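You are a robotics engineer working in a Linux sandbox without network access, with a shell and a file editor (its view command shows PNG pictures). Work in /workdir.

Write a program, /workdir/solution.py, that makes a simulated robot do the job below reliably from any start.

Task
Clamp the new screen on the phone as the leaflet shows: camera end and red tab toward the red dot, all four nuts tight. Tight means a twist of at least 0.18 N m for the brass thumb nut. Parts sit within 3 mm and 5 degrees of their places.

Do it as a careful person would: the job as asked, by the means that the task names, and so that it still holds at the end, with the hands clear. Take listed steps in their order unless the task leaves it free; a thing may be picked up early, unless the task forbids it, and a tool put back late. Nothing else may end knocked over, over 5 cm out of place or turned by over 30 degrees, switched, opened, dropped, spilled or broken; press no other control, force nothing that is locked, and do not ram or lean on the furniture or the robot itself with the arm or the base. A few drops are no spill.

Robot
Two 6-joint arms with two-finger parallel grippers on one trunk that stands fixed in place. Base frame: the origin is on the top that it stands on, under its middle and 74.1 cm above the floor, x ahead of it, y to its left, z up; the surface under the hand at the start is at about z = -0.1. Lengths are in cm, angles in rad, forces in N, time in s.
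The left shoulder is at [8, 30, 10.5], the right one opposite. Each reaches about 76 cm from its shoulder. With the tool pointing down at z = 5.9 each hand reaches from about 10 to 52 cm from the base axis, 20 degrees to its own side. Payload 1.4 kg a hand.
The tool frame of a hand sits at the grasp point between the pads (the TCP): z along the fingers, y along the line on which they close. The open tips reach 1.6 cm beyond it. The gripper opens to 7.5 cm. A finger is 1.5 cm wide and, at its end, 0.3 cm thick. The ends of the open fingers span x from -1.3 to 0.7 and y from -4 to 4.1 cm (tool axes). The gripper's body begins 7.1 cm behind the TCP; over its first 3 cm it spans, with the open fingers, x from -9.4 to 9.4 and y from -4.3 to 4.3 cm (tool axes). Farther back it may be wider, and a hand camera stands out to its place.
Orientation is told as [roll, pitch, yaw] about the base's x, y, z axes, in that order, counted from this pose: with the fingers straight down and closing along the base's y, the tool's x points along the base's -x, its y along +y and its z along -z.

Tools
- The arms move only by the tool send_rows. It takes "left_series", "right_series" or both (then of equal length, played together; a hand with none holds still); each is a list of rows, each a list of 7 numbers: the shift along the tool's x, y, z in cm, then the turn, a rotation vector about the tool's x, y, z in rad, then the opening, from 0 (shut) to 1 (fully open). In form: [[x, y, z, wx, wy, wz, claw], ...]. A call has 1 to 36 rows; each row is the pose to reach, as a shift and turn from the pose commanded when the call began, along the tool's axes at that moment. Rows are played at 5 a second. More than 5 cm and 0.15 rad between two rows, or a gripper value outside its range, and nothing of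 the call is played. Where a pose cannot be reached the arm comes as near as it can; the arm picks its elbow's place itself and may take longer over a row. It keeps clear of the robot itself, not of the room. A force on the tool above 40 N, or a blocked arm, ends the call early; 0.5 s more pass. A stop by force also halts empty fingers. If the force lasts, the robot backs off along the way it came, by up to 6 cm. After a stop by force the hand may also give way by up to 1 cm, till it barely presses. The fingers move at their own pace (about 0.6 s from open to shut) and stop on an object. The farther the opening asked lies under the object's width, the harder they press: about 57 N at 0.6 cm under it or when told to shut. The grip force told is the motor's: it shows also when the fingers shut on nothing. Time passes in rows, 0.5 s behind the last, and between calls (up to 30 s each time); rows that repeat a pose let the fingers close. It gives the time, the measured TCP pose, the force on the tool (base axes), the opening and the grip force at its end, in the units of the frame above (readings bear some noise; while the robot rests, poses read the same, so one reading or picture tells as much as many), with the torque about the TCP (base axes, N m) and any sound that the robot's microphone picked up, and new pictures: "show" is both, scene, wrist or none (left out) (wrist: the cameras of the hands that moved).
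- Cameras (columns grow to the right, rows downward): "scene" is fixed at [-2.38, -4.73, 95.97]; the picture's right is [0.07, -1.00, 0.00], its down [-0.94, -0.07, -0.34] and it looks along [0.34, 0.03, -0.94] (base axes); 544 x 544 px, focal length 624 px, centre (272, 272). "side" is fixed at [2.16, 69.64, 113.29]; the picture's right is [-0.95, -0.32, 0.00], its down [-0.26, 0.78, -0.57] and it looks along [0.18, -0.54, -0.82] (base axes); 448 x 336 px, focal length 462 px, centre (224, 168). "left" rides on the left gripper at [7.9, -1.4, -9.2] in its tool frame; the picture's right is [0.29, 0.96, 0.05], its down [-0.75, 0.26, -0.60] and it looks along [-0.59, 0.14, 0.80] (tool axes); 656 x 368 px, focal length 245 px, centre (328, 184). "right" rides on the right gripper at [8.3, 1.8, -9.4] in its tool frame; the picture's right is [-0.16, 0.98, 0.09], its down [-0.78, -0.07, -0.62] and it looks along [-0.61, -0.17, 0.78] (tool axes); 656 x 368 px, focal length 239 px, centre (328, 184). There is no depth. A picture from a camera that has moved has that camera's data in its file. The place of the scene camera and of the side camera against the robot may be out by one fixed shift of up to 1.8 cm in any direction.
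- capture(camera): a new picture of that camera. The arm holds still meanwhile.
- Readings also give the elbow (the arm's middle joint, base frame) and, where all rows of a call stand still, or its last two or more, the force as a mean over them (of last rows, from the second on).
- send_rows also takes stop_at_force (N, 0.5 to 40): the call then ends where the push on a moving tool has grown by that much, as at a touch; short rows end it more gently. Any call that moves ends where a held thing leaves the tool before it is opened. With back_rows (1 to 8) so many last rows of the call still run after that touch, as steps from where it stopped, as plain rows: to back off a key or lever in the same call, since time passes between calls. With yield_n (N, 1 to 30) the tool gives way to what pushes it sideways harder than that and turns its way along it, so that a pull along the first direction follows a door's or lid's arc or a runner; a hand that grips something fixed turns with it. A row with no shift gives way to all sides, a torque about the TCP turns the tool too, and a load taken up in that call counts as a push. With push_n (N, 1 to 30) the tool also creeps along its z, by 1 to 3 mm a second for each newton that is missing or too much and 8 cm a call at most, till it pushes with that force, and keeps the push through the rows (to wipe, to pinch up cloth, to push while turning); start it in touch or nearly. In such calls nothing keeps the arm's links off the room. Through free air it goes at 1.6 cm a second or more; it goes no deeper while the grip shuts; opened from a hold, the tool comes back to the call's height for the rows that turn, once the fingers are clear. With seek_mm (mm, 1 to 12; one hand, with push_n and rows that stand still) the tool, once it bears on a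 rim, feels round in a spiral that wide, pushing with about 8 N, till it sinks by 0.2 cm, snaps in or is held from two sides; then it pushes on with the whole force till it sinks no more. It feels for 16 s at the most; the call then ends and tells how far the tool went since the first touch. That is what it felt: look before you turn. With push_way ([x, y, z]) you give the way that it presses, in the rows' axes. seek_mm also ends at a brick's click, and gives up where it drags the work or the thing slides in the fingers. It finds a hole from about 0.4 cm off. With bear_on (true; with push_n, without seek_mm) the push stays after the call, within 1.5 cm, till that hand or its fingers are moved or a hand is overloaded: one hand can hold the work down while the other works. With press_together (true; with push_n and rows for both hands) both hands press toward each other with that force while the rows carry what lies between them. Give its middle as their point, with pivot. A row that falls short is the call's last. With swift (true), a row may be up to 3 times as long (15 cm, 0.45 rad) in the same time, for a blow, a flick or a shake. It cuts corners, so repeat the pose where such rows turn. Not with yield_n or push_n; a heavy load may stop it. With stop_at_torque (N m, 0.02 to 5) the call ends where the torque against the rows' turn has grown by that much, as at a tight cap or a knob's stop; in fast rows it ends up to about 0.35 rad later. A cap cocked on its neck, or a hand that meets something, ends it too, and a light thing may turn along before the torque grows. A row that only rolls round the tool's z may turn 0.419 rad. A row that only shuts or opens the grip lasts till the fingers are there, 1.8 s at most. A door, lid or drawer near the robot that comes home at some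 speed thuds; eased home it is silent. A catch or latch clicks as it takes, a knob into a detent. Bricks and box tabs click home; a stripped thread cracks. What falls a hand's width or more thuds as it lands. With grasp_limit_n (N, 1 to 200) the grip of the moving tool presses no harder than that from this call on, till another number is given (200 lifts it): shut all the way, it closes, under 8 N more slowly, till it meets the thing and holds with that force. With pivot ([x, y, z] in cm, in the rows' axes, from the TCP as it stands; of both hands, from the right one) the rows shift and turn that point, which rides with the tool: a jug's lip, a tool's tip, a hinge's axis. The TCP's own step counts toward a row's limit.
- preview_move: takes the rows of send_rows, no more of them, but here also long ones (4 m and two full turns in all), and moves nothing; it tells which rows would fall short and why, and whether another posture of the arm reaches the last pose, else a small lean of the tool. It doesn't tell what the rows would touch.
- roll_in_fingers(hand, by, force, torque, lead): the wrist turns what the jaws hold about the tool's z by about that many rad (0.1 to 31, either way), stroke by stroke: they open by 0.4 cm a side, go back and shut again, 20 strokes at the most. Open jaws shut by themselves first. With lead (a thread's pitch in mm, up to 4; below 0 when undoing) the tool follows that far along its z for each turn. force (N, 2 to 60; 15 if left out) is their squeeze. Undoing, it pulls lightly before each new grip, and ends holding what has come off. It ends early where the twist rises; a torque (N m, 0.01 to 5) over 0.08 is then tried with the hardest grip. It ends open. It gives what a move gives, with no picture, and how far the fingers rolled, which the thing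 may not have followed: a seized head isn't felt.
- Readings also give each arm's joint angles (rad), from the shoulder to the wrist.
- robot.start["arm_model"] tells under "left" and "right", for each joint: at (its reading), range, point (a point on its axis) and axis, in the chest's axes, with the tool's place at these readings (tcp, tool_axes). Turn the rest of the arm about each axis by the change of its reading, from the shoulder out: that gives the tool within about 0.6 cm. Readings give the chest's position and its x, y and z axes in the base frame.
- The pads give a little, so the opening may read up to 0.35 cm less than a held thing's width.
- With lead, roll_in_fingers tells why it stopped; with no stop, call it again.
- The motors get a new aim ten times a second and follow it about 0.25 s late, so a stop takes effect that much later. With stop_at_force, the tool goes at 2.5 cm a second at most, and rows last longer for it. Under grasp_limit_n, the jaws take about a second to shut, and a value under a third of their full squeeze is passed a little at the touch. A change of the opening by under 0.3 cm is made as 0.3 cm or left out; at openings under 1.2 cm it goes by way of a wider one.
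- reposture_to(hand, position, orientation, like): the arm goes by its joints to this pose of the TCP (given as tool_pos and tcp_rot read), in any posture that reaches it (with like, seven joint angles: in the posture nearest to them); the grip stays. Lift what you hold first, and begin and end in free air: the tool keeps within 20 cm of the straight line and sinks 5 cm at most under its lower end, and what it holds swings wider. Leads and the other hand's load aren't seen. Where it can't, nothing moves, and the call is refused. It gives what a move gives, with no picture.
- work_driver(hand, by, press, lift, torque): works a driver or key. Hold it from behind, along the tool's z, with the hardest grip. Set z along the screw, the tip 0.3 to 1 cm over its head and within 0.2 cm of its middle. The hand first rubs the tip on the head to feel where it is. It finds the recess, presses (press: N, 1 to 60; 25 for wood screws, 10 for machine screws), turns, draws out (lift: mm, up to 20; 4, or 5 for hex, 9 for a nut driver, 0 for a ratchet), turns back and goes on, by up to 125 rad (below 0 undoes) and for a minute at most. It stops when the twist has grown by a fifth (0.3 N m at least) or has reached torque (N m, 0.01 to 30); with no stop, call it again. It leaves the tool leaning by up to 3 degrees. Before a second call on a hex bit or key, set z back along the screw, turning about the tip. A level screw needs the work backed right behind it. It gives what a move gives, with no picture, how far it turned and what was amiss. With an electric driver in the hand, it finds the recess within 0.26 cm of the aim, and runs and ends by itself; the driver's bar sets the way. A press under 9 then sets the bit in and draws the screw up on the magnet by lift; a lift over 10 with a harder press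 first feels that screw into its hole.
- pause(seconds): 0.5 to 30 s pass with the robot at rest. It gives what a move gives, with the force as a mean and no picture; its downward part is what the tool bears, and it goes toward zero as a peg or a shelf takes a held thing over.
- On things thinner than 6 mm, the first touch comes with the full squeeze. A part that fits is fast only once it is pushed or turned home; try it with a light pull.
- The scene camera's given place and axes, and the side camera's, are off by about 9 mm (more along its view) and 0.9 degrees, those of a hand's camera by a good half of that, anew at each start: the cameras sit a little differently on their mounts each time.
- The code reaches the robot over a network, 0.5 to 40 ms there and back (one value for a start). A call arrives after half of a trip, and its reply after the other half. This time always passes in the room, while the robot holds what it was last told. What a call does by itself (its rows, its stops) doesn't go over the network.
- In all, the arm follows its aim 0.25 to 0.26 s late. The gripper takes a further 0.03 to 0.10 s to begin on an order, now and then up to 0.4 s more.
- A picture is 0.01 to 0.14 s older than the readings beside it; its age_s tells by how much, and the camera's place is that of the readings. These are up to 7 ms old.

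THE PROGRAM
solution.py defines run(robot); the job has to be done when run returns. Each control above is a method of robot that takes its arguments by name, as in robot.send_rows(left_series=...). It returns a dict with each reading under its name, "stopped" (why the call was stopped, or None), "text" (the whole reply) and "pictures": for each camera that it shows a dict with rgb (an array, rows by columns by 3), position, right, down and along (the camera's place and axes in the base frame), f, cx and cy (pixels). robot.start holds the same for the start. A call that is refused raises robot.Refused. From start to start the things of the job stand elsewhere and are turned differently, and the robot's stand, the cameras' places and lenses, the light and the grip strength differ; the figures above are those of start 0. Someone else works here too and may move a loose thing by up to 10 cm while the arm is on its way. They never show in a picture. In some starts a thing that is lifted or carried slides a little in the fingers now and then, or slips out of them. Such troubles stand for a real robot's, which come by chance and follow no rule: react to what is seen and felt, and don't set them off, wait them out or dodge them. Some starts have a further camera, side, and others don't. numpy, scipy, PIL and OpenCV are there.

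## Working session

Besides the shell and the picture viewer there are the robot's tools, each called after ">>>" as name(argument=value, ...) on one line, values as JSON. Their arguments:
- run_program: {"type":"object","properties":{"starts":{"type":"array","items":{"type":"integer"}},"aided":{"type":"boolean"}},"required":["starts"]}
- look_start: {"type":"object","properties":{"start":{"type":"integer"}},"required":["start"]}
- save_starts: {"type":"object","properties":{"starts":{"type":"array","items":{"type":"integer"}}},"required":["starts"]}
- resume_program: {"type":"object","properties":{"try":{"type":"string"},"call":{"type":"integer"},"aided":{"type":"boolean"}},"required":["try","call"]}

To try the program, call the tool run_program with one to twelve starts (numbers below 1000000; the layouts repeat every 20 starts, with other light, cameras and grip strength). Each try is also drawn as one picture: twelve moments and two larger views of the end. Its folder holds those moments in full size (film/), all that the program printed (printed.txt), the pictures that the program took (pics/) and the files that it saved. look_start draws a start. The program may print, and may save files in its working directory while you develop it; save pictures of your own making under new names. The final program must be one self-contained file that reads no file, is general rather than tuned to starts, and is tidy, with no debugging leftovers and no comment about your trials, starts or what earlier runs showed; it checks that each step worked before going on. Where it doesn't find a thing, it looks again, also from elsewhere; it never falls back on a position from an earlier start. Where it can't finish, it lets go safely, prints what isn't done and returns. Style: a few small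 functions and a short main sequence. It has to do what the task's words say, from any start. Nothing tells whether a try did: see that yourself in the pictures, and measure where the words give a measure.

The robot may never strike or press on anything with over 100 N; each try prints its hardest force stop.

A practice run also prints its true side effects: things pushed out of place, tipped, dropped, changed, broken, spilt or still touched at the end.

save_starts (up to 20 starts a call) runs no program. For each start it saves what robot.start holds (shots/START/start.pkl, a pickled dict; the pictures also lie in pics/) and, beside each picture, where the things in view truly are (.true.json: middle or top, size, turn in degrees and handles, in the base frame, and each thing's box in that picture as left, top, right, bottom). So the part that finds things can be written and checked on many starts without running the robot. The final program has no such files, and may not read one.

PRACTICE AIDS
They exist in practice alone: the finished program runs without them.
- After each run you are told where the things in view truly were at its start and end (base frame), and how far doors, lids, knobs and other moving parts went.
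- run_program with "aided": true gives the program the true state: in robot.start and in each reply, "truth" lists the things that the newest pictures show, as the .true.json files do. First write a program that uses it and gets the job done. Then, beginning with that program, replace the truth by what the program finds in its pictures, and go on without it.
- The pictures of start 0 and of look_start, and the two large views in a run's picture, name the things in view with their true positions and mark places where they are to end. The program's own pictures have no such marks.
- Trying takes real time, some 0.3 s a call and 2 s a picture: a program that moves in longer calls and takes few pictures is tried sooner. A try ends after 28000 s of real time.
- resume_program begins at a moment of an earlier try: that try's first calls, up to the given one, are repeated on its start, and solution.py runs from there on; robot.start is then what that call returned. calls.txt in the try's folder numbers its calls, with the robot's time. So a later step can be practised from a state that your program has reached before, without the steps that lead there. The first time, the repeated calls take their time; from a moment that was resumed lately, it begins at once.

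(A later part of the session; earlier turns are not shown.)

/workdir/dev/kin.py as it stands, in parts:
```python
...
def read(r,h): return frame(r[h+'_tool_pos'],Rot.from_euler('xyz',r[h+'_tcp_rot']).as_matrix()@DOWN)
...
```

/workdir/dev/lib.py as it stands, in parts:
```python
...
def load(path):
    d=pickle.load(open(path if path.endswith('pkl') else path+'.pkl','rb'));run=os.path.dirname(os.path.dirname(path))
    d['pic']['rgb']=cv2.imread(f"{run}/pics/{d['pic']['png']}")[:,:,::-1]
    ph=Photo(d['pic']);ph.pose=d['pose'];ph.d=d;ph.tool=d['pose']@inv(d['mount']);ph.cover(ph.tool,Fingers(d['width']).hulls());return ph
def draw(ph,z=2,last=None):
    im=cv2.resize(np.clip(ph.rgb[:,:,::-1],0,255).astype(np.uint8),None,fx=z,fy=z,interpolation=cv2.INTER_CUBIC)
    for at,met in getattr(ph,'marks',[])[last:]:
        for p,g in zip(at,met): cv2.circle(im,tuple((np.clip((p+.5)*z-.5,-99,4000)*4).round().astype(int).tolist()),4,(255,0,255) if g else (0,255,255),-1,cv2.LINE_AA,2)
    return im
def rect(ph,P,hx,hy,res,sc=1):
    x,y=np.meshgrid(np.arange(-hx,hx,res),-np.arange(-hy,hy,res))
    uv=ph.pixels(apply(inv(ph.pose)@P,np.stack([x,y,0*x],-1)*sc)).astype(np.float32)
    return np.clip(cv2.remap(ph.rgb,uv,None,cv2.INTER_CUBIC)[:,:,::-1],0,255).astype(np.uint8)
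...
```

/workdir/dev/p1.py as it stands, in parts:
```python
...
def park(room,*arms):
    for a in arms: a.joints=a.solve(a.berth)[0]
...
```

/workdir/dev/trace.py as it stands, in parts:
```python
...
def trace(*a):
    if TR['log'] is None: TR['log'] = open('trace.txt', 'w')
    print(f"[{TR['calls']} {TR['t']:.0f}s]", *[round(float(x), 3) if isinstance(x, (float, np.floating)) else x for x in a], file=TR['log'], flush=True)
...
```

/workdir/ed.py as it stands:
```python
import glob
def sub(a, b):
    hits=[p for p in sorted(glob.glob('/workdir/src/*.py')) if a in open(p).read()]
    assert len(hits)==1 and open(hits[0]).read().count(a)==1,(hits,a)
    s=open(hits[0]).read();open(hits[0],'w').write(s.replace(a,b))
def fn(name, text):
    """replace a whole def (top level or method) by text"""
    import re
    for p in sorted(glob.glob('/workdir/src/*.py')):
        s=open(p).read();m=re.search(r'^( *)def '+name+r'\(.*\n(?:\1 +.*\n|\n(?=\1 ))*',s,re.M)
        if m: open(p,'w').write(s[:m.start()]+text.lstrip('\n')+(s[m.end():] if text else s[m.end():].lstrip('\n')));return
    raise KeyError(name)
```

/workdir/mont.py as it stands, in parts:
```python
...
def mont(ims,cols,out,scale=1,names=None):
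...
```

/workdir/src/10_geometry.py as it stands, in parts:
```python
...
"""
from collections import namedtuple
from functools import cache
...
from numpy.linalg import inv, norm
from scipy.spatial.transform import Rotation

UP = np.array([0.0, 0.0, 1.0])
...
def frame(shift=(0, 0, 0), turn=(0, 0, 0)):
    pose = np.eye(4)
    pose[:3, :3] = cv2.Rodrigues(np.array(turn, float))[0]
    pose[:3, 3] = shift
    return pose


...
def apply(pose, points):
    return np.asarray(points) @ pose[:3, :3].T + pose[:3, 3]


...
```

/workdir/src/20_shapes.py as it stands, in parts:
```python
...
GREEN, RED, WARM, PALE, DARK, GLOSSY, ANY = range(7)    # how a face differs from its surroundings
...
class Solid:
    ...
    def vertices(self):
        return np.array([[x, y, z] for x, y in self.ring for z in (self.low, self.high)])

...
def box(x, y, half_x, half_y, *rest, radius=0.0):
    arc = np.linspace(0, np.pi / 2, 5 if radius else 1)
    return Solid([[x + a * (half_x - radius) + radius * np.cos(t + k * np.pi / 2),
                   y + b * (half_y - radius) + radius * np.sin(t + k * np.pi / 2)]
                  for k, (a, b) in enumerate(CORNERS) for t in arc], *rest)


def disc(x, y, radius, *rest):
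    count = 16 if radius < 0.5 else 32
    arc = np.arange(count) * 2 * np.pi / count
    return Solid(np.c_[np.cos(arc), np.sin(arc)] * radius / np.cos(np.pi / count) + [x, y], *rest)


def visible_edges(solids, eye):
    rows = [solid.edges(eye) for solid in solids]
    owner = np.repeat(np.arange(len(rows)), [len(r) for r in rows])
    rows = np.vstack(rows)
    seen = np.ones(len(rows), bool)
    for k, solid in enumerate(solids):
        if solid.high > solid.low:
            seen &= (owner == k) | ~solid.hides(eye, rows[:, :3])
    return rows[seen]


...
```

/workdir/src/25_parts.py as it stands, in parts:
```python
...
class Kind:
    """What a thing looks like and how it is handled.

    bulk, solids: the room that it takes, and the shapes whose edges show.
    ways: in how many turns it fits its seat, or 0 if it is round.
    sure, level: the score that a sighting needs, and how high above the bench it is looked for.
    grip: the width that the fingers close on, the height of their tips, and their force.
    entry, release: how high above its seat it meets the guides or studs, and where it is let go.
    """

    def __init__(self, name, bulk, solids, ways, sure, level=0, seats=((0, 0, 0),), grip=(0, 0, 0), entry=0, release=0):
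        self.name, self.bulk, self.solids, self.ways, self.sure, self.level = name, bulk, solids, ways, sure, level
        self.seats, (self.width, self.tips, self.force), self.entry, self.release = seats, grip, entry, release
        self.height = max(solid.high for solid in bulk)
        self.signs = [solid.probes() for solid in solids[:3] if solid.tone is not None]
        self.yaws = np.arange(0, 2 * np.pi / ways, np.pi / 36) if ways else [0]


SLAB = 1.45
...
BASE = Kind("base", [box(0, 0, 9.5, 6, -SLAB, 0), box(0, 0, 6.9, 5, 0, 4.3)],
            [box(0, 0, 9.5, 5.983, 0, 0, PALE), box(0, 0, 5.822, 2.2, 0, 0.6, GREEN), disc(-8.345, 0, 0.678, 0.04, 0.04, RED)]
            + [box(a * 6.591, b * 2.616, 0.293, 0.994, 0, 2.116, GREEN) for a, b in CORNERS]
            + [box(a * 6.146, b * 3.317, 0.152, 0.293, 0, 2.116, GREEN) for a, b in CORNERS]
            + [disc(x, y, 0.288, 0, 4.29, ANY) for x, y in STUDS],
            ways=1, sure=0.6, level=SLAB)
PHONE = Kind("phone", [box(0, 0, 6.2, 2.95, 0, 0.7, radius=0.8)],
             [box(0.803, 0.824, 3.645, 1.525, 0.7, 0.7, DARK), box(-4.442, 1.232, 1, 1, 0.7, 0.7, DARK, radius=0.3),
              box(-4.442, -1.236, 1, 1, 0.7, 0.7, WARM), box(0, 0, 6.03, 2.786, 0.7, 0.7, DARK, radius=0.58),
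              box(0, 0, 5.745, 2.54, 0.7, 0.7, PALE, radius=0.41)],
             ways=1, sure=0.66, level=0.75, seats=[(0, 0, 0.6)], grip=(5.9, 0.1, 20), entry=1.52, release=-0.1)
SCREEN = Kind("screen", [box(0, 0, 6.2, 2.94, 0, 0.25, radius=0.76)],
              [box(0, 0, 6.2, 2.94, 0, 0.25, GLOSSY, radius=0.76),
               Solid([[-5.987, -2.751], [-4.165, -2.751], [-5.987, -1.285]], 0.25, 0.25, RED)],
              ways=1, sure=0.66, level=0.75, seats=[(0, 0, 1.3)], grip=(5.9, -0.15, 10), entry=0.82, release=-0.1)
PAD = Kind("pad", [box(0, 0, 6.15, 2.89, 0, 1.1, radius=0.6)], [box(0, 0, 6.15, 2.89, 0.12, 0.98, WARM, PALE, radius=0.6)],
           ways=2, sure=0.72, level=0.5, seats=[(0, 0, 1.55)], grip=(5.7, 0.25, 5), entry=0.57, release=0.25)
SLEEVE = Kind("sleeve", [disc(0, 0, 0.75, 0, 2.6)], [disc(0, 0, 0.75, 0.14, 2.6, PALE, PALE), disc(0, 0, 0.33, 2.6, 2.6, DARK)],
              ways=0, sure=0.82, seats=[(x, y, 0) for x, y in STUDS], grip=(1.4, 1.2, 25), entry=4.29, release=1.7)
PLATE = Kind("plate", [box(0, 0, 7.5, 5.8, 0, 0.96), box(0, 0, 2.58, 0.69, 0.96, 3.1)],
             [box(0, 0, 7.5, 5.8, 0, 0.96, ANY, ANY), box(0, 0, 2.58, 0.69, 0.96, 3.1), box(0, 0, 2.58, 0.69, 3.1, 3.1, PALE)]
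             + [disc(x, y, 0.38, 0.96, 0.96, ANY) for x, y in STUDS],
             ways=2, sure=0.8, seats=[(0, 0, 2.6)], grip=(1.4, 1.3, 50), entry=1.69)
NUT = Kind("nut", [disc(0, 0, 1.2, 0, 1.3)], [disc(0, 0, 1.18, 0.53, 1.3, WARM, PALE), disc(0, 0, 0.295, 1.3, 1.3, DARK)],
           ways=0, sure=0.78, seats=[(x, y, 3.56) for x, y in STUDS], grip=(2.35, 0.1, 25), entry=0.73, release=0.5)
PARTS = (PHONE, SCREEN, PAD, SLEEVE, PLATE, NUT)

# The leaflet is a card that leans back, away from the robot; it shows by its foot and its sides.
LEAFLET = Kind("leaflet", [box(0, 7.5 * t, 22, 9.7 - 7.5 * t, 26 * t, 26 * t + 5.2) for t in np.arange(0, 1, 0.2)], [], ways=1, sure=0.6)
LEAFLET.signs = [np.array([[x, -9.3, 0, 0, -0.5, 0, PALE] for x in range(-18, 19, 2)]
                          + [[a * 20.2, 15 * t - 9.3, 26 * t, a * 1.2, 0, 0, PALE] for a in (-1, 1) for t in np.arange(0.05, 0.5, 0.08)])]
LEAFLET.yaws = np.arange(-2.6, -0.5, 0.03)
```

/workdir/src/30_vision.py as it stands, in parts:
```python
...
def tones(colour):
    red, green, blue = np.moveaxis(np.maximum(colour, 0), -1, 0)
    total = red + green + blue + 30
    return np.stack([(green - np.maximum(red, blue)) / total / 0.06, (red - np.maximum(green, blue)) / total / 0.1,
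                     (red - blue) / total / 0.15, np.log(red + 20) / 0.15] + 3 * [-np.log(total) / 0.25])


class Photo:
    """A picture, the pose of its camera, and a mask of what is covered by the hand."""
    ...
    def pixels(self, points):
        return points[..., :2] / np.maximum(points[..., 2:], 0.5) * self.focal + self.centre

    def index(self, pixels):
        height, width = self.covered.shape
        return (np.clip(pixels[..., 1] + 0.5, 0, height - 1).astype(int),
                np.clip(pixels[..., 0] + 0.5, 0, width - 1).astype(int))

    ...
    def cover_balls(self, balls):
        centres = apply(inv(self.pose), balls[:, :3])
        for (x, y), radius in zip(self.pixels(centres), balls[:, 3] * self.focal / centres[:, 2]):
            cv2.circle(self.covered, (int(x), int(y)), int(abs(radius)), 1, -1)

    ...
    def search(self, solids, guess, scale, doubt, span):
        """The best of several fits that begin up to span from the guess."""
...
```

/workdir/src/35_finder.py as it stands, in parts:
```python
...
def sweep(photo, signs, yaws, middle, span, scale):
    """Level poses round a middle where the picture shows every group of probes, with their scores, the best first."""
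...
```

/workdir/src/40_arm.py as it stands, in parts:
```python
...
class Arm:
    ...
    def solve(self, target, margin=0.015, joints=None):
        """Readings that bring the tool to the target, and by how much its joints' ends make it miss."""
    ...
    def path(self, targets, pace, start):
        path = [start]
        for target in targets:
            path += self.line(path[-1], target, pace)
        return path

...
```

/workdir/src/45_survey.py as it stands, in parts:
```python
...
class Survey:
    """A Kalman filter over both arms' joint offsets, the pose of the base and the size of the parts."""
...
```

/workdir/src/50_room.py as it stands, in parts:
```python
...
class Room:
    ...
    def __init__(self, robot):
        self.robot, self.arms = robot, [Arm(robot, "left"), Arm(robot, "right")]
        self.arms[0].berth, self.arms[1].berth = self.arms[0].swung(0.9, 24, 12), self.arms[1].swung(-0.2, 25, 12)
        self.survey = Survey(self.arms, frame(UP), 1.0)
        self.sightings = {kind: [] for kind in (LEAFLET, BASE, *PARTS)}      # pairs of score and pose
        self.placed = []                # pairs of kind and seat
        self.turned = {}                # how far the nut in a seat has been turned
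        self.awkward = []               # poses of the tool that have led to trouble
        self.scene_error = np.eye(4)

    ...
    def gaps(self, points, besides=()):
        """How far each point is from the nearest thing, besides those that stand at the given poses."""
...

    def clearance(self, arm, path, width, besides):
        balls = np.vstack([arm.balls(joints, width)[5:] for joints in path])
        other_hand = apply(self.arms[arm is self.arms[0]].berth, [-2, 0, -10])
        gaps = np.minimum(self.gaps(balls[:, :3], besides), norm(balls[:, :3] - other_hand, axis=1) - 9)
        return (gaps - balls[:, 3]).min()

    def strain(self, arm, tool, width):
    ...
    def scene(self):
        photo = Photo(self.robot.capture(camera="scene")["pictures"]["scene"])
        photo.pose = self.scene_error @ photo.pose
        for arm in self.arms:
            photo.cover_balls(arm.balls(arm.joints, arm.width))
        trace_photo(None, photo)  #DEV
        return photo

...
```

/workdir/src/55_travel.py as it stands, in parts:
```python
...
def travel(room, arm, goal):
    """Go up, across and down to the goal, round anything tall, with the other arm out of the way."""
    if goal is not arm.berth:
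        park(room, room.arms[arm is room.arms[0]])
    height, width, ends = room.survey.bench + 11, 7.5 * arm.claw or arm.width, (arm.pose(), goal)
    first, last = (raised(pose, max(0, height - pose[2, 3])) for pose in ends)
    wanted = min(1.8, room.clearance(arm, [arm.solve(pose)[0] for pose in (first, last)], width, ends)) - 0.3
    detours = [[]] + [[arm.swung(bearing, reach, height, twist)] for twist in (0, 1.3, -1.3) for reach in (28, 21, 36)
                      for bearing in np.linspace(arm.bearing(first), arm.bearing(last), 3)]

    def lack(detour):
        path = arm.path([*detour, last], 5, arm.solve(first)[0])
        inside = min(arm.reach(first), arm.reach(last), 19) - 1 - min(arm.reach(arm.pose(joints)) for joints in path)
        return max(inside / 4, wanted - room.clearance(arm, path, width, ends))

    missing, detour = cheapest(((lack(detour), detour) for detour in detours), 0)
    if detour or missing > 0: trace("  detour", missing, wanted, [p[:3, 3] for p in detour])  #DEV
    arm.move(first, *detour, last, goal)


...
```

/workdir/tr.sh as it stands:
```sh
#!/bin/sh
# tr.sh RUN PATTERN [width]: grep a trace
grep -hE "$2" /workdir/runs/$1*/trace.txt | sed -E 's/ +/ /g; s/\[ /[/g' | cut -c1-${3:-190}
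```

```bash
cd /workdir && cat > dev/dips.py <<'E'
import sys,glob,re,numpy as np
kind=sys.argv[1]
for d in sorted(sum((glob.glob(f'runs/{p}*') for p in sys.argv[2:]),[])):
    try: L=open(d+'/trace.txt').read().splitlines()
    except: continue
    on=False
    for l in L:
        l=re.sub(r' +',' ',l).replace('[ ','[')
        if 'PLAN' in l: on=('PLAN '+kind) in l; first=True; plan=l.split('PLAN')[1]; trims=0
        if not on: continue
        if ' trim ' in l: trims+=1
        if ' held ' in l and 'mv' not in l: held=l.split()[3]; tl=l.split(',')[-1]
        if ' off ' in l and 'mv' not in l: off=l.split('off')[1]
        if ' DIP ' in l: dip=l.split('DIP')[1]
        if 'THREAD' in l and first:
            first=False; v=l.split()
            f=lambda s:np.array([float(x) for x in s.strip(' []').split()])
            print(d[5:], 'OK  ' if float(v[4])<1.5 else 'FAIL', v[3], 'held',held,tl,'off',f(off)[:3],'trims',trims,'dip',f(dip)[:5], round(np.hypot(*f(dip)[:2]),1))
E
python3 dev/dips.py nut 026 027 | sed -E 's/ +/ /g; s/\[ /[/g'
```

```text
026_start0 OK -2.247 held 0.6 1)] off [-1.3 -1.95 10.71] trims 3 dip [0.88 0.04 -1.21 -12.3 -8.4 ] 0.9
026_start0 FAIL -2.157 held 0.751 0)] off [-1.43 1.59 13.7 ] trims 8 dip [-0.71 -1.16 7.33 -15.6 -4.46] 1.4
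026_start0 OK 0.507 held 0.686 2)] off [1.12 -3.58 12.07] trims 4 dip [-0.72 -0.65 -0.44 -13.17 7.55] 1.0
026_start0 OK 0.539 held 0.665 1)] off [0.27 0.89 8.32] trims 4 dip [-0.56 0.43 -0.11 -6.47 4.32] 0.7
026_start4 OK -2.535 held 0.556 2)] off [-6.05 1.2 7.14] trims 8 dip [-5.01 0.06 0.51 2.15 12.89] 5.0
026_start4 OK -2.62 held 0.642 1)] off [-3.76 -1.59 6.97] trims 8 dip [-2.42 -1.58 0.75 4.85 -5.75] 2.9
026_start4 OK 0.775 held 0.683 5)] off [1.28 -3.83 15.67] trims 3 dip [-1. 0.89 -0.47 18.39 6.1 ] 1.3
026_start4 FAIL 0.666 held 0.607 3)] off [1.12 -3.32 13.92] trims 3 dip [-0.29 -0.34 3.39 -11.8 9.78] 0.4
026_start9 OK -0.779 held 0.621 4)] off [1.36 -3.98 18.46] trims 5 dip [0.49 1.26 -0.76 6.35 7.31] 1.4
026_start9 OK -1.859 held 0.54 1)] off [0.58 -1.93 12.56] trims 6 dip [2.1 -0.34 -1.42 -4.53 -10.34] 2.1
026_start9 OK -0.235 held 0.505 2)] off [0.79 -1.96 12.29] trims 3 dip [-0.49 -0.27 -0.56 -1.32 1.83] 0.6
026_start9 OK -0.043 held 0.42 1)] off [2.1 -1.55 13.9 ] trims 4 dip [-0.47 -0.2 -0.1 0.58 10.09] 0.5
027_start43 OK -2.428 held 0.76 1)] off [1.21 -2.14 13.38] trims 3 dip [0.59 -0.49 -0.56 -3.65 4.34] 0.8
027_start43 FAIL 0.668 held 0.716 0)] off [-0.05 -2.01 13.72] trims 3 dip [2.7 -0.27 -0.38 -13.27 -11.58] 2.7
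027_start43 FAIL -3.034 held 0.636 0)] off [-0.85 -0.73 8.62] trims 5 dip [-1.000e-02 8.000e-02 3.700e-01 -1.575e+01 -6.910e+00] 0.1
027_start43 OK -1.84 held 0.567 1)] off [-0.82 -2.99 15.07] trims 3 dip [-0.33 -0.51 1.29 -14.08 -9.22] 0.6
027_start43 OK -2.084 held 0.743 2)] off [-1.08 0.39 9.8 ] trims 8 dip [-0.45 0.42 1.42 -1.17 -4.23] 0.6
027_start43 OK -0.148 held 0.548 2)] off [0.71 -4.5 15.13] trims 3 dip [-0.22 -0.03 -1.65 -0.8 -1.02] 0.2
027_start45 OK -1.357 held 0.742 1)] off [0.94 -0.85 12.26] trims 7 dip [0.34 2.03 -1.85 13.26 1.15] 2.1
027_start45 OK -2.511 held 0.639 1)] off [-0.05 -2.41 13.26] trims 3 dip [0.44 -0.1 -0.52 -3.87 -4.54] 0.5
027_start45 OK -0.386 held 0.659 3)] off [2.07 -2.87 15.43] trims 8 dip [0.52 -0.87 -0.9 -1.36 -3.35] 1.0
027_start45 OK -2.025 held 0.729 0)] off [-1.82 -0.47 14.49] trims 8 dip [-0.33 1.74 -0.41 -0.35 -2.29] 1.8
027_start46 OK -4.872 held 0.544 1)] off [-1.72 1.65 9.56] trims 8 dip [-1.53 0.4 2.48 3.88 6.38] 1.6
027_start46 FAIL -1.918 held 0.798 2)] off [-2.56 0.27 11.06] trims 8 dip [-3.36 -1.83 -0.42 -1.68 4.08] 3.8
027_start46 OK -2.882 held 0.885 2)] off [-1.12 0.85 12.06] trims 8 dip [0.37 -2.06 2.24 -1.55 -1.35] 2.1
027_start46 FAIL 3.46 held 0.004 2)] off [4.05 13.61 14.06] trims 8 dip [-6.25 40.98 -3.15 248.3 14.28] 41.5
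027_start47 OK -2.247 held 0.715 2)] off [-0.18 -1.8 13.58] trims 8 dip [1.29 0.27 -0.56 -0.79 -6.12] 1.3
027_start47 OK -1.793 held 0.751 1)] off [-1.07 -1.61 15.05] trims 6 dip [0.03 0.41 0.37 -4.29 -1.13] 0.4
027_start47 OK -1.593 held 0.634 1)] off [1.59 -1.74 11.86] trims 3 dip [-0.57 -0.44 -1.33 -4.28 11.7 ] 0.7
027_start47 OK -1.62 held 0.778 0)] off [1.82 -2.1 11.31] trims 3 dip [-0.63 0.2 -0.28 -1.83 12.6 ] 0.7
027_start48 OK -1.662 held 0.646 1)] off [-0.97 -0.25 7.77] trims 7 dip [1.08 -0.1 -2.78 -8.32 -11.4 ] 1.1
027_start48 OK -1.315 held 0.533 2)] off [-0.61 -0.93 9.72] trims 3 dip [0.86 0.03 -3.24 -1.51 -12.47] 0.9
027_start48 OK -1.576 held 0.721 1)] off [-2.42 -3.1 12.99] trims 8 dip [0.21 0.28 -2.05 -8.63 -11.37] 0.4
027_start50 OK -1.836 held 0.534 1)] off [1.59 -1.58 12.37] trims 5 dip [0.37 0.28 -1.27 -0.87 1.67] 0.5
027_start50 OK -2.241 held 0.712 2)] off [1.62 -2.16 13.87] trims 3 dip [0.11 -0.12 -0.23 -9.3 5.08] 0.2
027_start50 FAIL 0.601 held 0.799 1)] off [4.32 0.68 7.68] trims 4 dip [-0.33 0.39 -0.96 -2.84 8.88] 0.5
027_start50 OK -1.794 held 0.539 1)] off [0.4 1.05 11.69] trims 4 dip [0.9 -0.03 -1.34 -11.1 -3.34] 0.9
027_start51 OK -2.103 held 0.531 4)] off [-0.15 -3.2 16.41] trims 8 dip [1.37 -1. -1.61 -1.54 -9.93] 1.7
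027_start51 OK -2.433 held 0.585 2)] off [-0.65 -1.89 16.08] trims 5 dip [-0.12 0.96 -0.72 -6.89 16.02] 1.0
027_start51 FAIL -1.766 held 0.246 179)] off [-0.47 -1.14 12.95] trims 6 dip [1.72 0.47 -0.7 1.07 -5.02] 1.8
027_start51 FAIL -2.423 held 0.522 2)] off [1.24 -1.2 18.53] trims 8 dip [-1.36 -3.44 9.24 -48.48 9.37] 3.7
027_start51 FAIL -2.122 held 0.564 2)] off [0.13 -0.84 18.72] trims 8 dip [-0.14 -1.35 10.65 -13.91 3.23] 1.4
027_start51 FAIL -2.511 held 0.106 179)] off [0.86 1.57 17.77] trims 8 dip [0.12 -1.81 10.49 -23.51 2.63] 1.8
027_start52 OK -2.659 held 0.596 2)] off [3.94 -3.37 7.81] trims 3 dip [0.33 -0.21 -4.45 -8.65 5.43] 0.4
027_start52 OK -3.368 held 0.722 2)] off [2.63 -4.61 8.76] trims 8 dip [0.54 -0.45 -4.04 -10.49 4.13] 0.7
027_start52 OK -2.099 held 0.643 1)] off [1.31 0.77 10.53] trims 6 dip [0.57 0.04 -1.89 8.14 6.14] 0.6
027_start52 OK -1.708 held 0.823 2)] off [1.62 -0.22 15.85] trims 7 dip [-0.34 0.5 -2.16 11.85 6.08] 0.6
027_start53 OK -1.976 held 0.773 3)] off [-0.61 -3.89 14.07] trims 3 dip [0.34 -0.24 -1.13 -8.74 -5.92] 0.4
027_start53 OK -2.001 held 0.829 2)] off [-0.02 -4.94 15.21] trims 4 dip [0.26 0.11 0.51 -17.52 2.71] 0.3
027_start53 OK -1.971 held 0.713 1)] off [0.52 -2.26 15.16] trims 2 dip [-0.05 0.65 -1.71 -8.66 13.27] 0.7
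027_start53 OK -3.059 held 0.81 3)] off [-0.07 -1.79 10.47] trims 4 dip [-0.11 -0.08 -0.51 -5.18 4.97] 0.1
027_start57 OK -1.735 held 0.716 3)] off [0.51 -2.81 14.76] trims 5 dip [0.3 -0.95 -1.67 -7.1 -3.65] 1.0
027_start57 OK -1.665 held 0.61 2)] off [-0.03 -1.35 12.7 ] trims 4 dip [1.1 -0.85 -0.53 -12.16 -5.34] 1.4
027_start57 OK -1.751 held 0.747 1)] off [-1.47 -2.13 15.64] trims 8 dip [0.41 0.18 -1.1 -13.05 -7.41] 0.4
027_start57 OK -3.788 held 0.732 1)] off [0.37 -1.28 11.91] trims 5 dip [0.47 0.21 0.21 -0.62 -7.78] 0.5
```

```bash
cd /workdir && grep -h "not where" runs/02[5-7]_*/trace.txt; ./tr.sh 027_start48 'sweep nut|  mv' 120 | awk -F'[][ ]' '$2>=570 && $2<=636' | cut -c1-90 | grep -v 'sweep nut \[\]' | head -40; ls runs/027_start48/dbg | awk -F_ '$1>=570 && $1<=636' | tr '\n' ' '
```

```text
[96 141s] TROUBLE the sleeve is not where it was
[332 444s] TROUBLE the nut is not where it was
[398 556s] TROUBLE the nut is not where it was
[53 83s] TROUBLE the screen is not where it was
[57 90s] TROUBLE the screen is not where it was
[61 97s] TROUBLE the screen is not where it was
[65 104s] TROUBLE the screen is not where it was
[69 111s] TROUBLE the screen is not where it was
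[73 118s] TROUBLE the screen is not where it was
[77 125s] TROUBLE the screen is not where it was
[81 132s] TROUBLE the screen is not where it was
[87 161s] TROUBLE the phone is not where it was
[246 318s] TROUBLE the plate is not where it was
[343 453s] TROUBLE the nut is not where it was
[572 700s] mv r [30.26 -34.99 11.7 ] lag [-4 9 -22 14 -14 -16] F [-2.8, 1.5, -3.4] w 3.84 
[574 703s] mv r [26.81 -18.65 11.5 ] lag [2 5 -16 5 -2 -13] F [-1.4, -1.2, -2.3] w 3.84 0.
[577 706s] mv r [30.28 -35.24 11.73] lag [1 6 -17 12 -14 12] F [-3.8, 0.1, -2.5] w 3.84 0.
[578 709s] mv l [26.64 18.52 11.51] lag [2 2 -14 -1 12 -10] F [-2.8, 2.1, -2.6] w 2.3 0.1 
[581 713s] mv l [20.61 48.37 11.64] lag [-11 6 -24 3 -12 7] F [-1.6, -2.6, -0.5] w 2.3 0.0
[582 717s] mv r [28.24 -30.26 11.78] lag [9 -13 11 -1 -7 -13] F [3.4, -0.1, 1.2] w 3.84 0.
[585 721s] mv r [30.46 -35.09 11.8 ] lag [-7 -1 -7 7 -13 21] F [-2.8, 0.0, -2.1] w 3.84 0.
[586 726s] mv l [27.97 30.04 11.56] lag [7 -7 -1 3 5 -17] F [0.7, 0.4, -0.7] w 2.3 0.1 
[589 731s] mv l [20.68 48.62 11.72] lag [-7 2 -15 4 -11 13] F [0.2, -1.1, -0.6] w 2.3 0.0 
[590 734s] mv r [28.14 -30.4 11.89] lag [7 -11 17 -8 -11 15] F [3.2, -1.5, 1.7] w 3.84 0.1
[593 737s] mv r [30.3 -34.91 11.75] lag [-3 4 -15 7 -8 -18] F [-3.4, 0.5, -1.5] w 3.84 0.1
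[594 740s] mv l [27.89 30.14 11.59] lag [5 3 -9 9 0 24] F [-0.4, 0.9, 0.8] w 2.3 0.1 
[597 743s] mv l [21. 48.64 11.75] lag [-10 -3 -8 5 -11 -24] F [-1.2, -1.9, -2.5] w 2.3 0.0
[598 745s] mv r [41.99 -30.31 11.92] lag [8 9 -6 6 -5 -11] F [-3.1, -0.4, -1.4] w 3.84 0.1
[601 747s] mv r [30.57 -34.92 12.11] lag [-7 -13 17 -15 -9 -6] F [3.1, 0.1, 1.4] w 3.84 0.
[602 751s] mv l [42.09 29.97 11.71] lag [1 11 -16 18 3 -7] F [-4.7, 0.1, -3.1] w 2.3 0.1 
[605 754s] mv l [20.8 48.69 11.69] lag [-4 2 -15 9 -11 -12] F [-0.7, -1.7, -1.5] w 2.3 0.0
[606 758s] mv r [18.65 -10.34 11.57] lag [10 12 -22 -2 11 -7] F [-2.5, -2.3, -1.6] w 3.84 
[609 761s] mv r [30.16 -34.94 11.72] lag [-6 13 -25 13 -7 13] F [-2.8, -0.8, -1.4] w 3.84 
[610 766s] mv l [18.91 9.96 11.57] lag [7 7 -14 8 12 15] F [-1.5, 2.6, -1.8] w 2.3 0.0 
[613 771s] mv l [20.98 48.75 11.61] lag [-8 1 -16 16 -10 -13] F [-0.6, -1.8, -1.9] w 2.3 0
[614 774s] mv r [34.06 -10.84 11.82] lag [5 13 -14 14 5 -14] F [-1.7, -1.9, -1.8] w 3.84 0
[617 777s] mv r [30.67 -35.12 11.83] lag [1 -17 10 -3 -8 -8] F [1.9, -1.0, 1.1] w 3.84 0.0
[618 781s] mv l [33.72 10.6 11.74] lag [-3 12 -18 10 12 -15] F [-4.1, 2.9, -2.1] w 2.3 0.1
[621 786s] mv l [20.74 48.5 11.82] lag [-8 8 -17 3 -13 -17] F [-1.7, -2.3, -1.8] w 2.3 0.0
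[622 791s] mv r [17.62 -11.99 11.37] lag [7 2 -17 -3 10 -13] F [-0.4, -0.6, -0.9] w 3.84 0
[625 796s] mv r [30.29 -34.95 11.76] lag [-7 7 -17 10 -9 14] F [-3.4, 1.9, -2.4] w 3.84 0.
[626 803s] mv l [17.98 11.44 11.72] lag [12 2 -1 7 10 -6] F [0.2, 0.5, 0.0] w 2.3 0.1 
[629 810s] mv l [20.78 48.52 11.83] lag [-10 12 -19 8 -14 -13] F [-1.0, -2.8, -2.2] w 2.3 
[630 811s] mv r [28.06 -39.43 11.4 ] lag [-5 -10 -6 5 -10 11] F [0.6, -0.8, 0.2] w 3.84 0.
[633 813s] mv r [30.34 -35.14 11.74] lag [5 10 -20 16 -3 5] F [-3.2, 0.9, -2.4] w 3.84 0.0
[634 815s] mv l [27.69 39.25 11.5 ] lag [4 3 -16 0 1 -3] F [-2.7, -0.7, -1.7] w 2.3 0.0 
0570_r.jpg 0570_r.pkl 0571_s.pkl 0573_s.pkl 0575_r.pkl 0576_s.pkl 0579_l.pkl 0580_s.pkl 0583_r.pkl 0584_s.pkl 0587_l.pkl 0588_s.pkl 0591_r.pkl 0592_s.pkl 0595_l.pkl 0596_s.pkl 0599_r.pkl 0600_s.pkl 0603_l.pkl 0604_s.pkl 0607_r.pkl 0608_s.pkl 0611_l.pkl 0612_s.pkl 0615_r.pkl 0616_s.pkl 0619_l.pkl 0620_s.pkl 0623_r.pkl 0624_s.pkl 0627_l.pkl 0628_s.pkl 0631_r.pkl 0632_s.pkl 0635_l.pkl 0636_s.pkl 
```

```bash
cd /workdir && cat >> dev/lib.py <<'E'
def loads(path):
    d=pickle.load(open(path+'.pkl','rb'));run=os.path.dirname(os.path.dirname(path))
    d['pic']['rgb']=cv2.imread(f"{run}/pics/{d['pic']['png']}")[:,:,::-1]
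    ph=Photo(d['pic']);ph.pose=d['pose'];ph.d=d;ph.covered=np.unpackbits(d['covered'])[:544*544].reshape(544,544).copy();return ph
def outlined(ph,z=1):
    im=draw(ph,z);c=cv2.findContours(cv2.resize(ph.covered,None,fx=z,fy=z,interpolation=0),cv2.RETR_LIST,cv2.CHAIN_APPROX_SIMPLE)[0];cv2.drawContours(im,c,-1,(0,0,255),1);return im
E
cat > /tmp/a.py <<'E'
exec(open('/workdir/dev/lib.py').read())
ims=[]
for n in ('0573_s','0608_s','0583_r','0591_r'):
    ph=(loads if n[-1]=='s' else load)('runs/027_start48/dbg/'+n);im=outlined(ph)
    p=ph.pixels(apply(inv(ph.pose),[[13,-37,0.5]]))[0];cv2.circle(im,tuple(p.astype(int).tolist()),16,(0,255,0),1);ims.append(im[150:520] if n[-1]=='s' else im)
mont(ims,2,'v/a.png')
E
python3 /tmp/a.py
```

```text
(no output)
```

View /workdir/v/a.png

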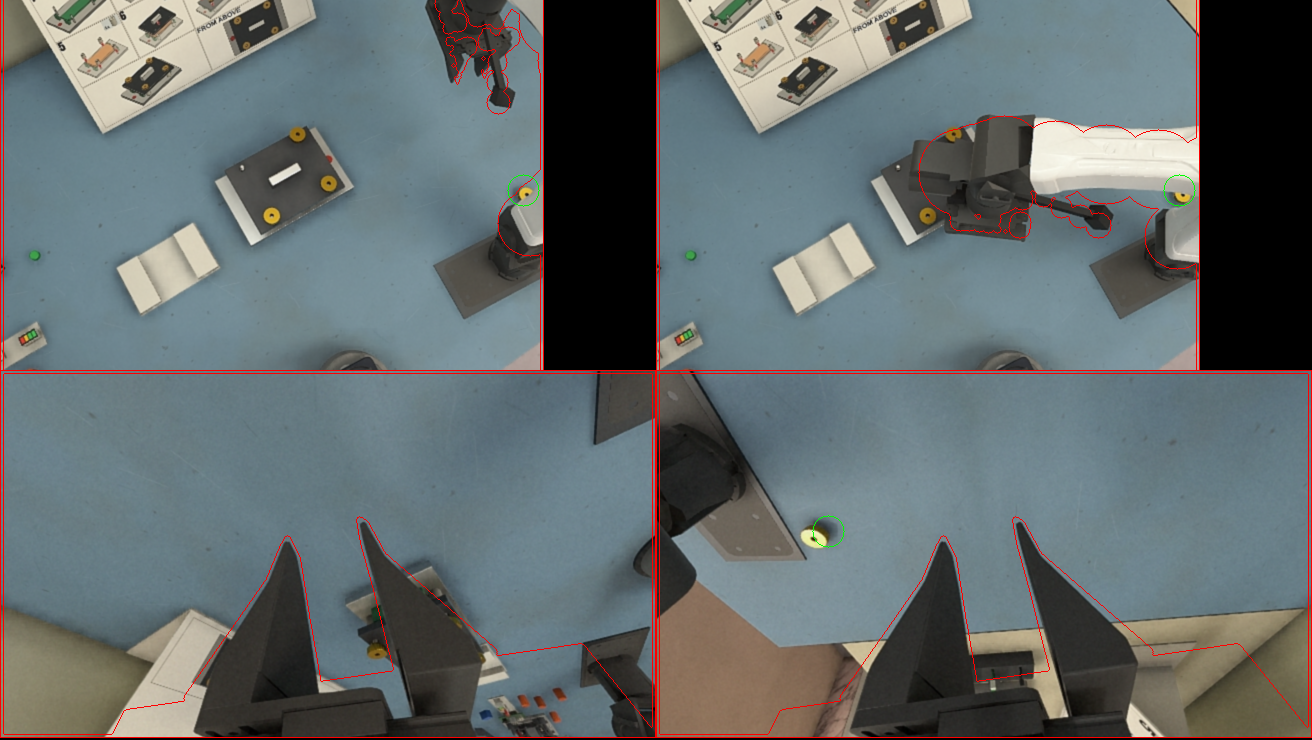

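```bash
cd /workdir && cat > /tmp/a.py <<'E'
exec(open('/workdir/dev/lib.py').read())
ph=load('runs/027_start48/dbg/0591_r');st=ph.d['state'];sc=st[16];bench=st[14]-SLAB*sc
print(sc,bench)
f=sweep(ph,NUT.signs,NUT.yaws,np.r_[ph.tool[:2,3],bench],24,sc)
print([(round(float(s),2),p[:2,3].round(1).tolist()) for s,p in f[:3]])
for k in range(2):
    f=sweep(ph,NUT.signs[k:k+1],NUT.yaws,np.r_[13,-37,bench],3,sc);print([(round(float(s),2),p[:2,3].round(1).tolist()) for s,p in f[:1]])
ims=[rect(ph,frame([13,-37,bench+1.3*sc]),3,3,0.02)]
for n in ('0394_r','0396_r','0361_r','0363_r'):
    ph=load('runs/027_start51/dbg/'+n)
    c={'039':[36.4,-26.4,-.3],'036':[29.7,-26,-.3]}[n[:3]]
    x,y=ph.pixels(apply(inv(ph.pose),[c]))[0].astype(int);ims.append(draw(ph,4)[4*y-150:4*y+150,4*x-150:4*x+150])
mont(ims,5,'v/a.png')
E
python3 /tmp/a.py; ./tr.sh 027_start48 'sweep nut' 150 | grep '^\[591'
```

```text
0.9504069160238219 -0.24750314692726527
[(0.55, [11.5, -37.6]), (0.41, [13.2, -36.2]), (0.33, [8.5, -30.4])]
[(0.69, [12.1, -37.0])]
[(1.0, [11.5, -37.5])]
[591 734s] sweep nut []
```

View /workdir/v/a.png

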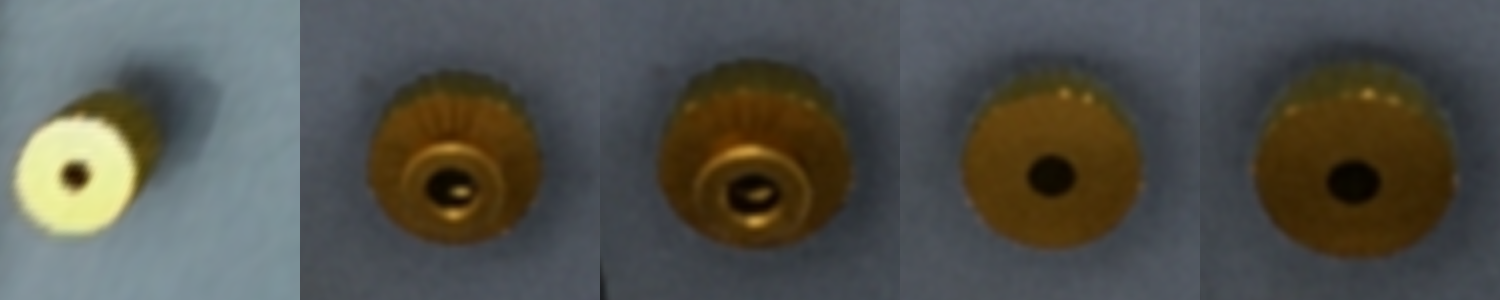

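```bash
cd /workdir && cat > /tmp/a.py <<'E'
exec(open('/workdir/dev/lib.py').read())
import collections
W=collections.defaultdict(list)
for run in sorted(glob.glob('runs/027_*')):
    fs=sorted(glob.glob(run+'/dbg/*_s.pkl'))
    for f in fs[1:16:3]:
        ph=loads(f[:-4]);arm=ph.covered.copy();ph.covered[4:-4,4:-4]=0
        L=open(run+'/trace.txt').read();m=re.search(r'survey \[.*?\] \[(.*?)\] ([\d.]+)',L);b=[float(x) for x in m[1].split()];sc=float(m[2]);bench=b[2]-SLAB*sc
        for k in PARTS:
            for s,p in sweep(ph,k.signs,k.yaws,np.r_[35,0,bench+k.level],48,sc):
                if arm[ph.index(ph.pixels(apply(inv(ph.pose),p[:3,3])))] and s>k.sure-.1: W[k.name].append((round(float(s),2),f[14:16]+f[20:25],p[:2,3].round().tolist()))
for k,v in W.items(): print(k,len(v),sorted(v)[::-1][:7])
E
time python3 /tmp/a.py
```

```text
sleeve 5 [(1.0, '41/0142', [25.0, -7.0]), (0.9, '57/0254', [15.0, -8.0]), (0.9, '52/0134', [32.0, -7.0]), (0.84, '57/0044', [24.0, -2.0]), (0.75, '52/0134', [5.0, -29.0])]
pad 5 [(1.0, '45/0044', [35.0, 30.0]), (0.74, '43/0093', [22.0, 5.0]), (0.68, '47/0097', [27.0, -9.0]), (0.67, '50/0248', [25.0, -5.0]), (0.63, '43/0093', [26.0, 5.0])]
nut 6 [(0.9, '57/0349', [26.0, -6.0]), (0.84, '48/0168', [12.0, -37.0]), (0.84, '48/0023', [12.0, -37.0]), (0.79, '48/0434', [12.0, -37.0]), (0.78, '48/0299', [12.0, -37.0]), (0.76, '48/0004', [12.0, -35.0])]
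screen 2 [(0.63, '48/0434', [32.0, -7.0]), (0.57, '48/0434', [38.0, -9.0])]
plate 1 [(0.72, '50/0140', [24.0, -9.0])]
real	1m42.239s
user	1m25.487s
sys	0m2.939s
```

```bash
cd /workdir && for k in phone screen pad plate; do echo -n "$k: "; for d in runs/02[67]_*; do awk -v k=$k '/PLAN/{on=($4==k)} on&&/ sink /{printf "%.2f ", $4} on&&/SEATED/{printf "| "}' $d/trace.txt; done; echo; done; for k in phone screen pad sleeve plate nut; do echo -n "held $k: "; for d in runs/02[67]_*; do awk -v k=$k '/PLAN/{on=($4==k)} /DIP/{on=0} on&&$3=="held"{printf "%.2f\n", $4}' $d/trace.txt; done | sort -n | head -14 | tr '\n' ' '; echo;  echo -n "see $k: "; cat runs/02[67]_*/trace.txt | awk -v k=$k '$3=="see"&&$4==k{printf "%.2f\n", $5}' | sort -n | head -16 | tr '\n' ' '; echo; done
```

```text
phone: 0.33 | 0.27 | 0.28 | 0.35 | 0.12 | 0.35 | 0.41 | 0.40 | 0.26 | 0.23 | 0.85 1.03 0.98 0.91 0.20 | 0.25 | 0.27 | 0.24 | 0.28 | 0.35 | 
screen: 0.45 | 0.10 | 0.17 | 0.19 | 0.72 0.51 | 0.33 | 0.58 | 1.10 0.85 0.83 0.72 0.82 0.17 | 0.48 | 0.34 | 0.16 | 0.39 | 0.13 | 0.43 | 0.51 | 
pad: 0.15 | 0.09 | -0.00 | 0.36 | -0.01 | -0.04 | 0.20 | 0.10 | 0.42 | 0.13 | -0.22 | 0.02 | 0.09 | 0.11 | 0.52 | 
plate: 1.88 0.23 | 0.20 | 0.17 | 0.18 | 0.21 | 0.06 | 0.06 | 0.10 | 0.12 | 0.16 | 0.17 | 0.09 | 0.04 | 
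held phone: 0.75 0.76 0.88 0.89 0.91 0.92 0.93 0.93 0.94 0.94 0.94 0.95 0.95 0.96 
see phone: 0.07 0.87 0.93 0.93 0.94 0.94 0.94 0.95 0.97 0.98 0.98 0.98 0.98 0.98 0.98 0.98 
held screen: 0.65 0.66 0.69 0.71 0.73 0.73 0.78 0.79 0.81 0.82 0.83 0.83 0.83 0.83 
see screen: 0.40 0.40 0.40 0.40 0.42 0.42 0.43 0.44 0.61 0.64 0.70 0.71 0.71 0.74 0.78 0.80 
held pad: 0.61 0.69 0.70 0.72 0.72 0.74 0.74 0.74 0.74 0.75 0.77 0.78 0.78 0.78 
see pad: 0.83 0.83 0.84 0.86 0.95 0.96 0.96 0.96 0.96 0.96 0.97 0.97 0.97 0.97 0.97 0.97 
held sleeve: 0.01 0.03 0.24 0.27 0.27 0.29 0.29 0.30 0.30 0.33 0.34 0.34 0.35 0.35 
see sleeve: 0.00 0.60 0.67 0.68 0.69 0.74 0.74 0.75 0.75 0.76 0.77 0.77 0.79 0.81 0.82 0.82 
held plate: 0.14 0.74 0.78 0.78 0.80 0.80 0.82 0.82 0.82 0.83 0.84 0.85 0.85 0.85 
see plate: 0.20 0.89 0.90 0.91 0.92 0.92 0.92 0.92 0.93 0.93 0.93 0.93 0.93 0.93 0.93 0.94 
held nut: 0.00 0.00 0.00 0.00 0.11 0.12 0.16 0.25 0.34 0.36 0.39 0.39 0.42 0.44 
see nut: 0.02 0.36 0.45 0.47 0.47 0.51 0.56 0.56 0.56 0.58 0.58 0.62 0.62 0.63 0.64 0.65 
```

```bash
cd /workdir && cp -r src old/src_027 && cat > /tmp/e.py <<'E'
import sys; sys.path.insert(0,'/workdir')
from ed import *
# shapes
sub('''def visible_edges(solids, eye):''','''class Roller:
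    """A disc that lies on its side, with its axis along x."""

    def __init__(self, x, height, radius, half, *tones):
        self.disc, self.low, self.high = disc(0, 0, radius, -half, half, *tones), height - radius, height + radius
        self.poses = [frame([x, 0, height], [0, way * np.pi / 2, 0]) for way in (1, -1)]
        self.probes = box(x, 0, half, radius, 0, height, *tones).probes

    def facing(self, eye):
        return max(self.poses, key=lambda pose: apply(inv(pose), eye)[2])

    def edges(self, eye):
        pose = self.facing(eye)
        point, along, inward, tone = np.split(self.disc.edges(apply(inv(pose), eye)), [3, 6, 9], axis=1)
        return np.c_[apply(pose, point), along @ pose[:3, :3].T, inward @ pose[:3, :3].T, tone]

    def hides(self, eye, points):
        back = inv(self.facing(eye))
        return self.disc.hides(apply(back, eye), apply(back, points))


def visible_edges(solids, eye):''')
sub('''        self.height = max(solid.high for solid in bulk)
''','''        self.height, self.small = max(solid.high for solid in bulk), bulk[0].ring.max() < 2
        self.righted = righted
''')
sub('''grip=(0, 0, 0), entry=0, release=0):''','''grip=(0, 0, 0),
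                 entry=0, release=0, righted=None):''')
sub('''and where it is let go.
''','''and where it is let go.
    righted: for a part that has fallen over, what it becomes when it is tipped toward its -x.
''')
sub('''PARTS = (PHONE, SCREEN, PAD, SLEEVE, PLATE, NUT)
''','''PARTS = (PHONE, SCREEN, PAD, SLEEVE, PLATE, NUT)

SLEEVE_ON_SIDE = Kind("lying sleeve", [box(0, 0, 1.3, 0.75, 0, 1.5)], [Roller(0, 0.75, 0.75, 1.3, PALE, PALE)],
                      ways=2, sure=0.8, grip=(1.4, 0.1, 25), righted=SLEEVE)
NUT_ON_RIM = Kind("nut on its rim", [box(0, 0, 0.65, 1.2, 0, 2.36)],
                  [Roller(0.265, 1.18, 1.18, 0.385, WARM, ANY), Roller(-0.385, 1.18, 0.62, 0.265, WARM)],
                  ways=1, sure=0.7, grip=(2.35, 0.4, 25), righted=NUT)
NUT_ON_HEAD = Kind("upturned nut", NUT.bulk, [disc(0, 0, 1.18, 0, 0.77, WARM, PALE), disc(0, 0, 0.295, 1.3, 1.3, DARK),
                                              disc(0, 0, 0.62, 0.77, 1.3, ANY)],
                   ways=0, sure=0.78, grip=(2.35, 0.05, 25), righted=NUT_ON_RIM)
NUT_ON_HEAD.signs.pop()
FALLEN = {SLEEVE: [SLEEVE_ON_SIDE], NUT: [NUT_ON_RIM, NUT_ON_HEAD]}
''')
# room
sub('''        self.sightings = {kind: [] for kind in (LEAFLET, BASE, *PARTS)}      # pairs of score and pose
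''','''        self.sightings = defaultdict(list)      # for each kind, pairs of score and pose, the surest first
''')
sub('from collections import namedtuple','from collections import defaultdict, namedtuple')
sub('photo.cover_balls(arm.balls(arm.joints, arm.width))','photo.cover_balls(arm.balls(arm.joints, arm.width) * [1, 1, 1, 0.6])')
sub('''        self.survey = Survey(self.arms, frame(UP), 1.0)
''','''        self.other = dict(zip(self.arms, self.arms[::-1]))
        self.parked_balls = {arm: np.vstack([arm.balls(arm.solve(arm.berth)[0], 0)[:18], [*apply(arm.berth, [-2, 0, -10]), 9]])
                             for arm in self.arms}
        self.survey = Survey(self.arms, frame(UP), 1.0)
''')
fn('clearance','''
    def clearance(self, arm, path, width, besides):
        balls, others = np.vstack([arm.balls(joints, width)[5:] for joints in path]), self.parked_balls[self.other[arm]]
        to_other_arm = (cdist(balls[:, :3], others[:, :3]) - others[:, 3]).min(1) - 1.5
        return (np.minimum(self.gaps(balls[:, :3], besides), to_other_arm) - balls[:, 3]).min()
''')
sub('from scipy.spatial.transform','from scipy.spatial.distance import cdist\nfrom scipy.spatial.transform')
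sub('park(room, room.arms[arm is room.arms[0]])','park(room, room.other[arm])')
E
python3 /tmp/e.py; cat dev/p1.py; grep -h "would meet" runs/02[67]*/trace.txt | sed -E 's/ +/ /g' | cut -c1-260
```

```text
exec(open('/workdir/dev/lib.py').read())
import time
def trace(*a):
    if a[0]=='PLAN': OUT.append(f"{a[1][:2]}{a[2]:.0f}{a[3][0].upper()}{a[4] or ''} r{a[5][1]}/{a[5][2]}>{'' if a[7] else a[6][0]}r{a[6][1]}/{a[6][2]}")
def trace_photo(*a): pass
def park(room,*arms):
    for a in arms: a.joints=a.solve(a.berth)[0]
class Rob:
    def capture(s,camera): return s.start
for i in map(int,sys.argv[1:]):
    rob=Rob();rob.start=start(i);T=truth(i);room=Room(rob);sc=T['base'][0]['size'][0]/19;OUT=[];t0=time.time()
    ph=room.scene();room.note(ph,[LEAFLET,BASE]);B=raised(T['base'][0]['pose'],SLAB*sc)
    room.scene_error=frame((B-room.sightings[BASE][0][1])[:3,3]);room.survey=Survey(room.arms,B,sc);room.sightings[BASE]=[(1,B)]
    room.sightings[LEAFLET]=[(1,T['leaflet'][0]['pose'] if 'leaflet' in T else room.scene_error@room.sightings[LEAFLET][0][1])]
    T2=truth(i+20)
    for k in PARTS: room.sightings[k]=[(1,t['pose']) for t in max(T.get(k.name,[]),T2.get(k.name,[]),key=len)]
    room.note=lambda *a:None
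    for kind in PARTS:
        n=0
        while room.sightings[kind] and n<3*len(kind.seats):
            n+=1
            try: m=plan(room,kind,room.sightings[kind][0][1])
            except Trouble as e: OUT.append('FAIL');room.sightings[kind].pop(0);continue
            room.sightings[kind].pop(0)
            if m.seat: room.placed.append((kind,m.seat))
            else: room.sightings[kind].insert(0,(1,m.end))
    print(i,f'{time.time()-t0:.0f}s',[[len(stroke(room,a,s)) for a in room.arms] for s in NUT.seats],' | '.join(o for o in OUT if '[' in o or o=='FAIL' or int(re.search(r'\d+',o)[0])>5),flush=True)
[393 528s] mv l [16.06 31.88 11.61] lag [0 0 0 0 0 0] F [1.5, 1.7, 2.4] w 4.01 0.0 [('left hand out of reach, approached as far as the arm can', "row 10 (row 10: the arm would meet the robot's body; short by 1.8 cm and 0.105 rad)")]
left hand out of reach, approached as far as the arm can: row 10 (row 10: the arm would meet the robot
[259 344s] mv l [ 10.06 -12.71 5.79] lag [0 0 0 0 0 0] F [-0.6, 9.0, -1.1] w 3.04 0.0 [('left hand out of reach, approached as far as the arm can', 'row 4 (row 4: the arm would meet the other arm; short by 0.4 cm and 0.0 rad)')]
left hand out of reach, approached as far as the arm can: row 4 (row 4: the arm would meet the other arm; sho
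[211 296s] mv r [ 9.64 -17.46 7.62] lag [0 0 0 0 0 0] F [-0.8, -0.1, 1.9] w 3.14 0.0 [('right hand out of reach, approached as far as the arm can', "row 24 (row 24: the arm would meet the robot's body; short by 0.6 cm and 0.0 rad)")]
```

```bash
cd /workdir && cat > dev/flip.py <<'E'
exec(open('/workdir/dev/lib.py').read())
R=[]
for run in sorted(sum((glob.glob(f'runs/{p}*') for p in sys.argv[1:]),[])):
    for l in open(run+'/trace.txt'):
        if not re.search(r'see (upturned )?nut \d',l): continue
        n=int(l[1:].split()[0]);ph=load(glob.glob(f'{run}/dbg/{n:04d}_?.pkl')[0]);st=ph.d['state'];sc=st[16];bench=st[14]-SLAB*sc
        flipped=int(re.findall(r'(\d+)\)\]',l)[0])>90
        s,g=sweep(ph,NUT.signs,[0],np.r_[ph.tool[:2,3],bench],3,sc)[0]
        if s<.4: continue
        d=[1,1,.15,.02,.02,.001]
        a=ph.search(NUT.solids,g,sc,d,1);b=ph.search(NUT_ON_HEAD.solids,g,sc,d,1)
        o=ph.search(NUT.solids[:1],g,sc,d,1)
        ring=disc(0,0,.2,0,0).vertices()
        dark=[ph.tones[(DARK,*ph.index(ph.pixels(apply(inv(ph.pose)@o.pose,(ring+h*UP)*sc))))].mean() for h in (1.3,1.83)]
        R.append((flipped,round(a.share,2),round(b.share,2),a.count,b.count,round(o.share,2),round(dark[0]-dark[1],2),run[5:]+'/'+str(n)))
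R=[tuple(x.item() if hasattr(x,'item') else x for x in r) for r in R]
print(len(R))
for r in sorted(R,key=lambda r:r[1]-r[2])[:12]: print(r)
print()
for r in sorted(R,key=lambda r:r[6])[:12]: print(r)
E
time python3 dev/flip.py 026 027
```

```text
Traceback (most recent call last):
  File "/workdir/dev/flip.py", line 1, in <module>
    exec(open('/workdir/dev/lib.py').read())
    ~~~~^^^^^^^^^^^^^^^^^^^^^^^^^^^^^^^^^^^^
  File "<string>", line 2, in <module>
  File "/workdir/src/25_parts.py", line 56, in <module>
    SLEEVE_ON_SIDE = Kind("lying sleeve", [box(0, 0, 1.3, 0.75, 0, 1.5)], [Roller(0, 0.75, 0.75, 1.3, PALE, PALE)],
  File "/workdir/src/25_parts.py", line 22, in __init__
    self.signs = [solid.probes() for solid in solids[:3] if solid.tone is not None]
                                                            ^^^^^^^^^^
AttributeError: 'Roller' object has no attribute 'tone'

real	0m0.833s
user	0m0.551s
sys	0m0.066s
```

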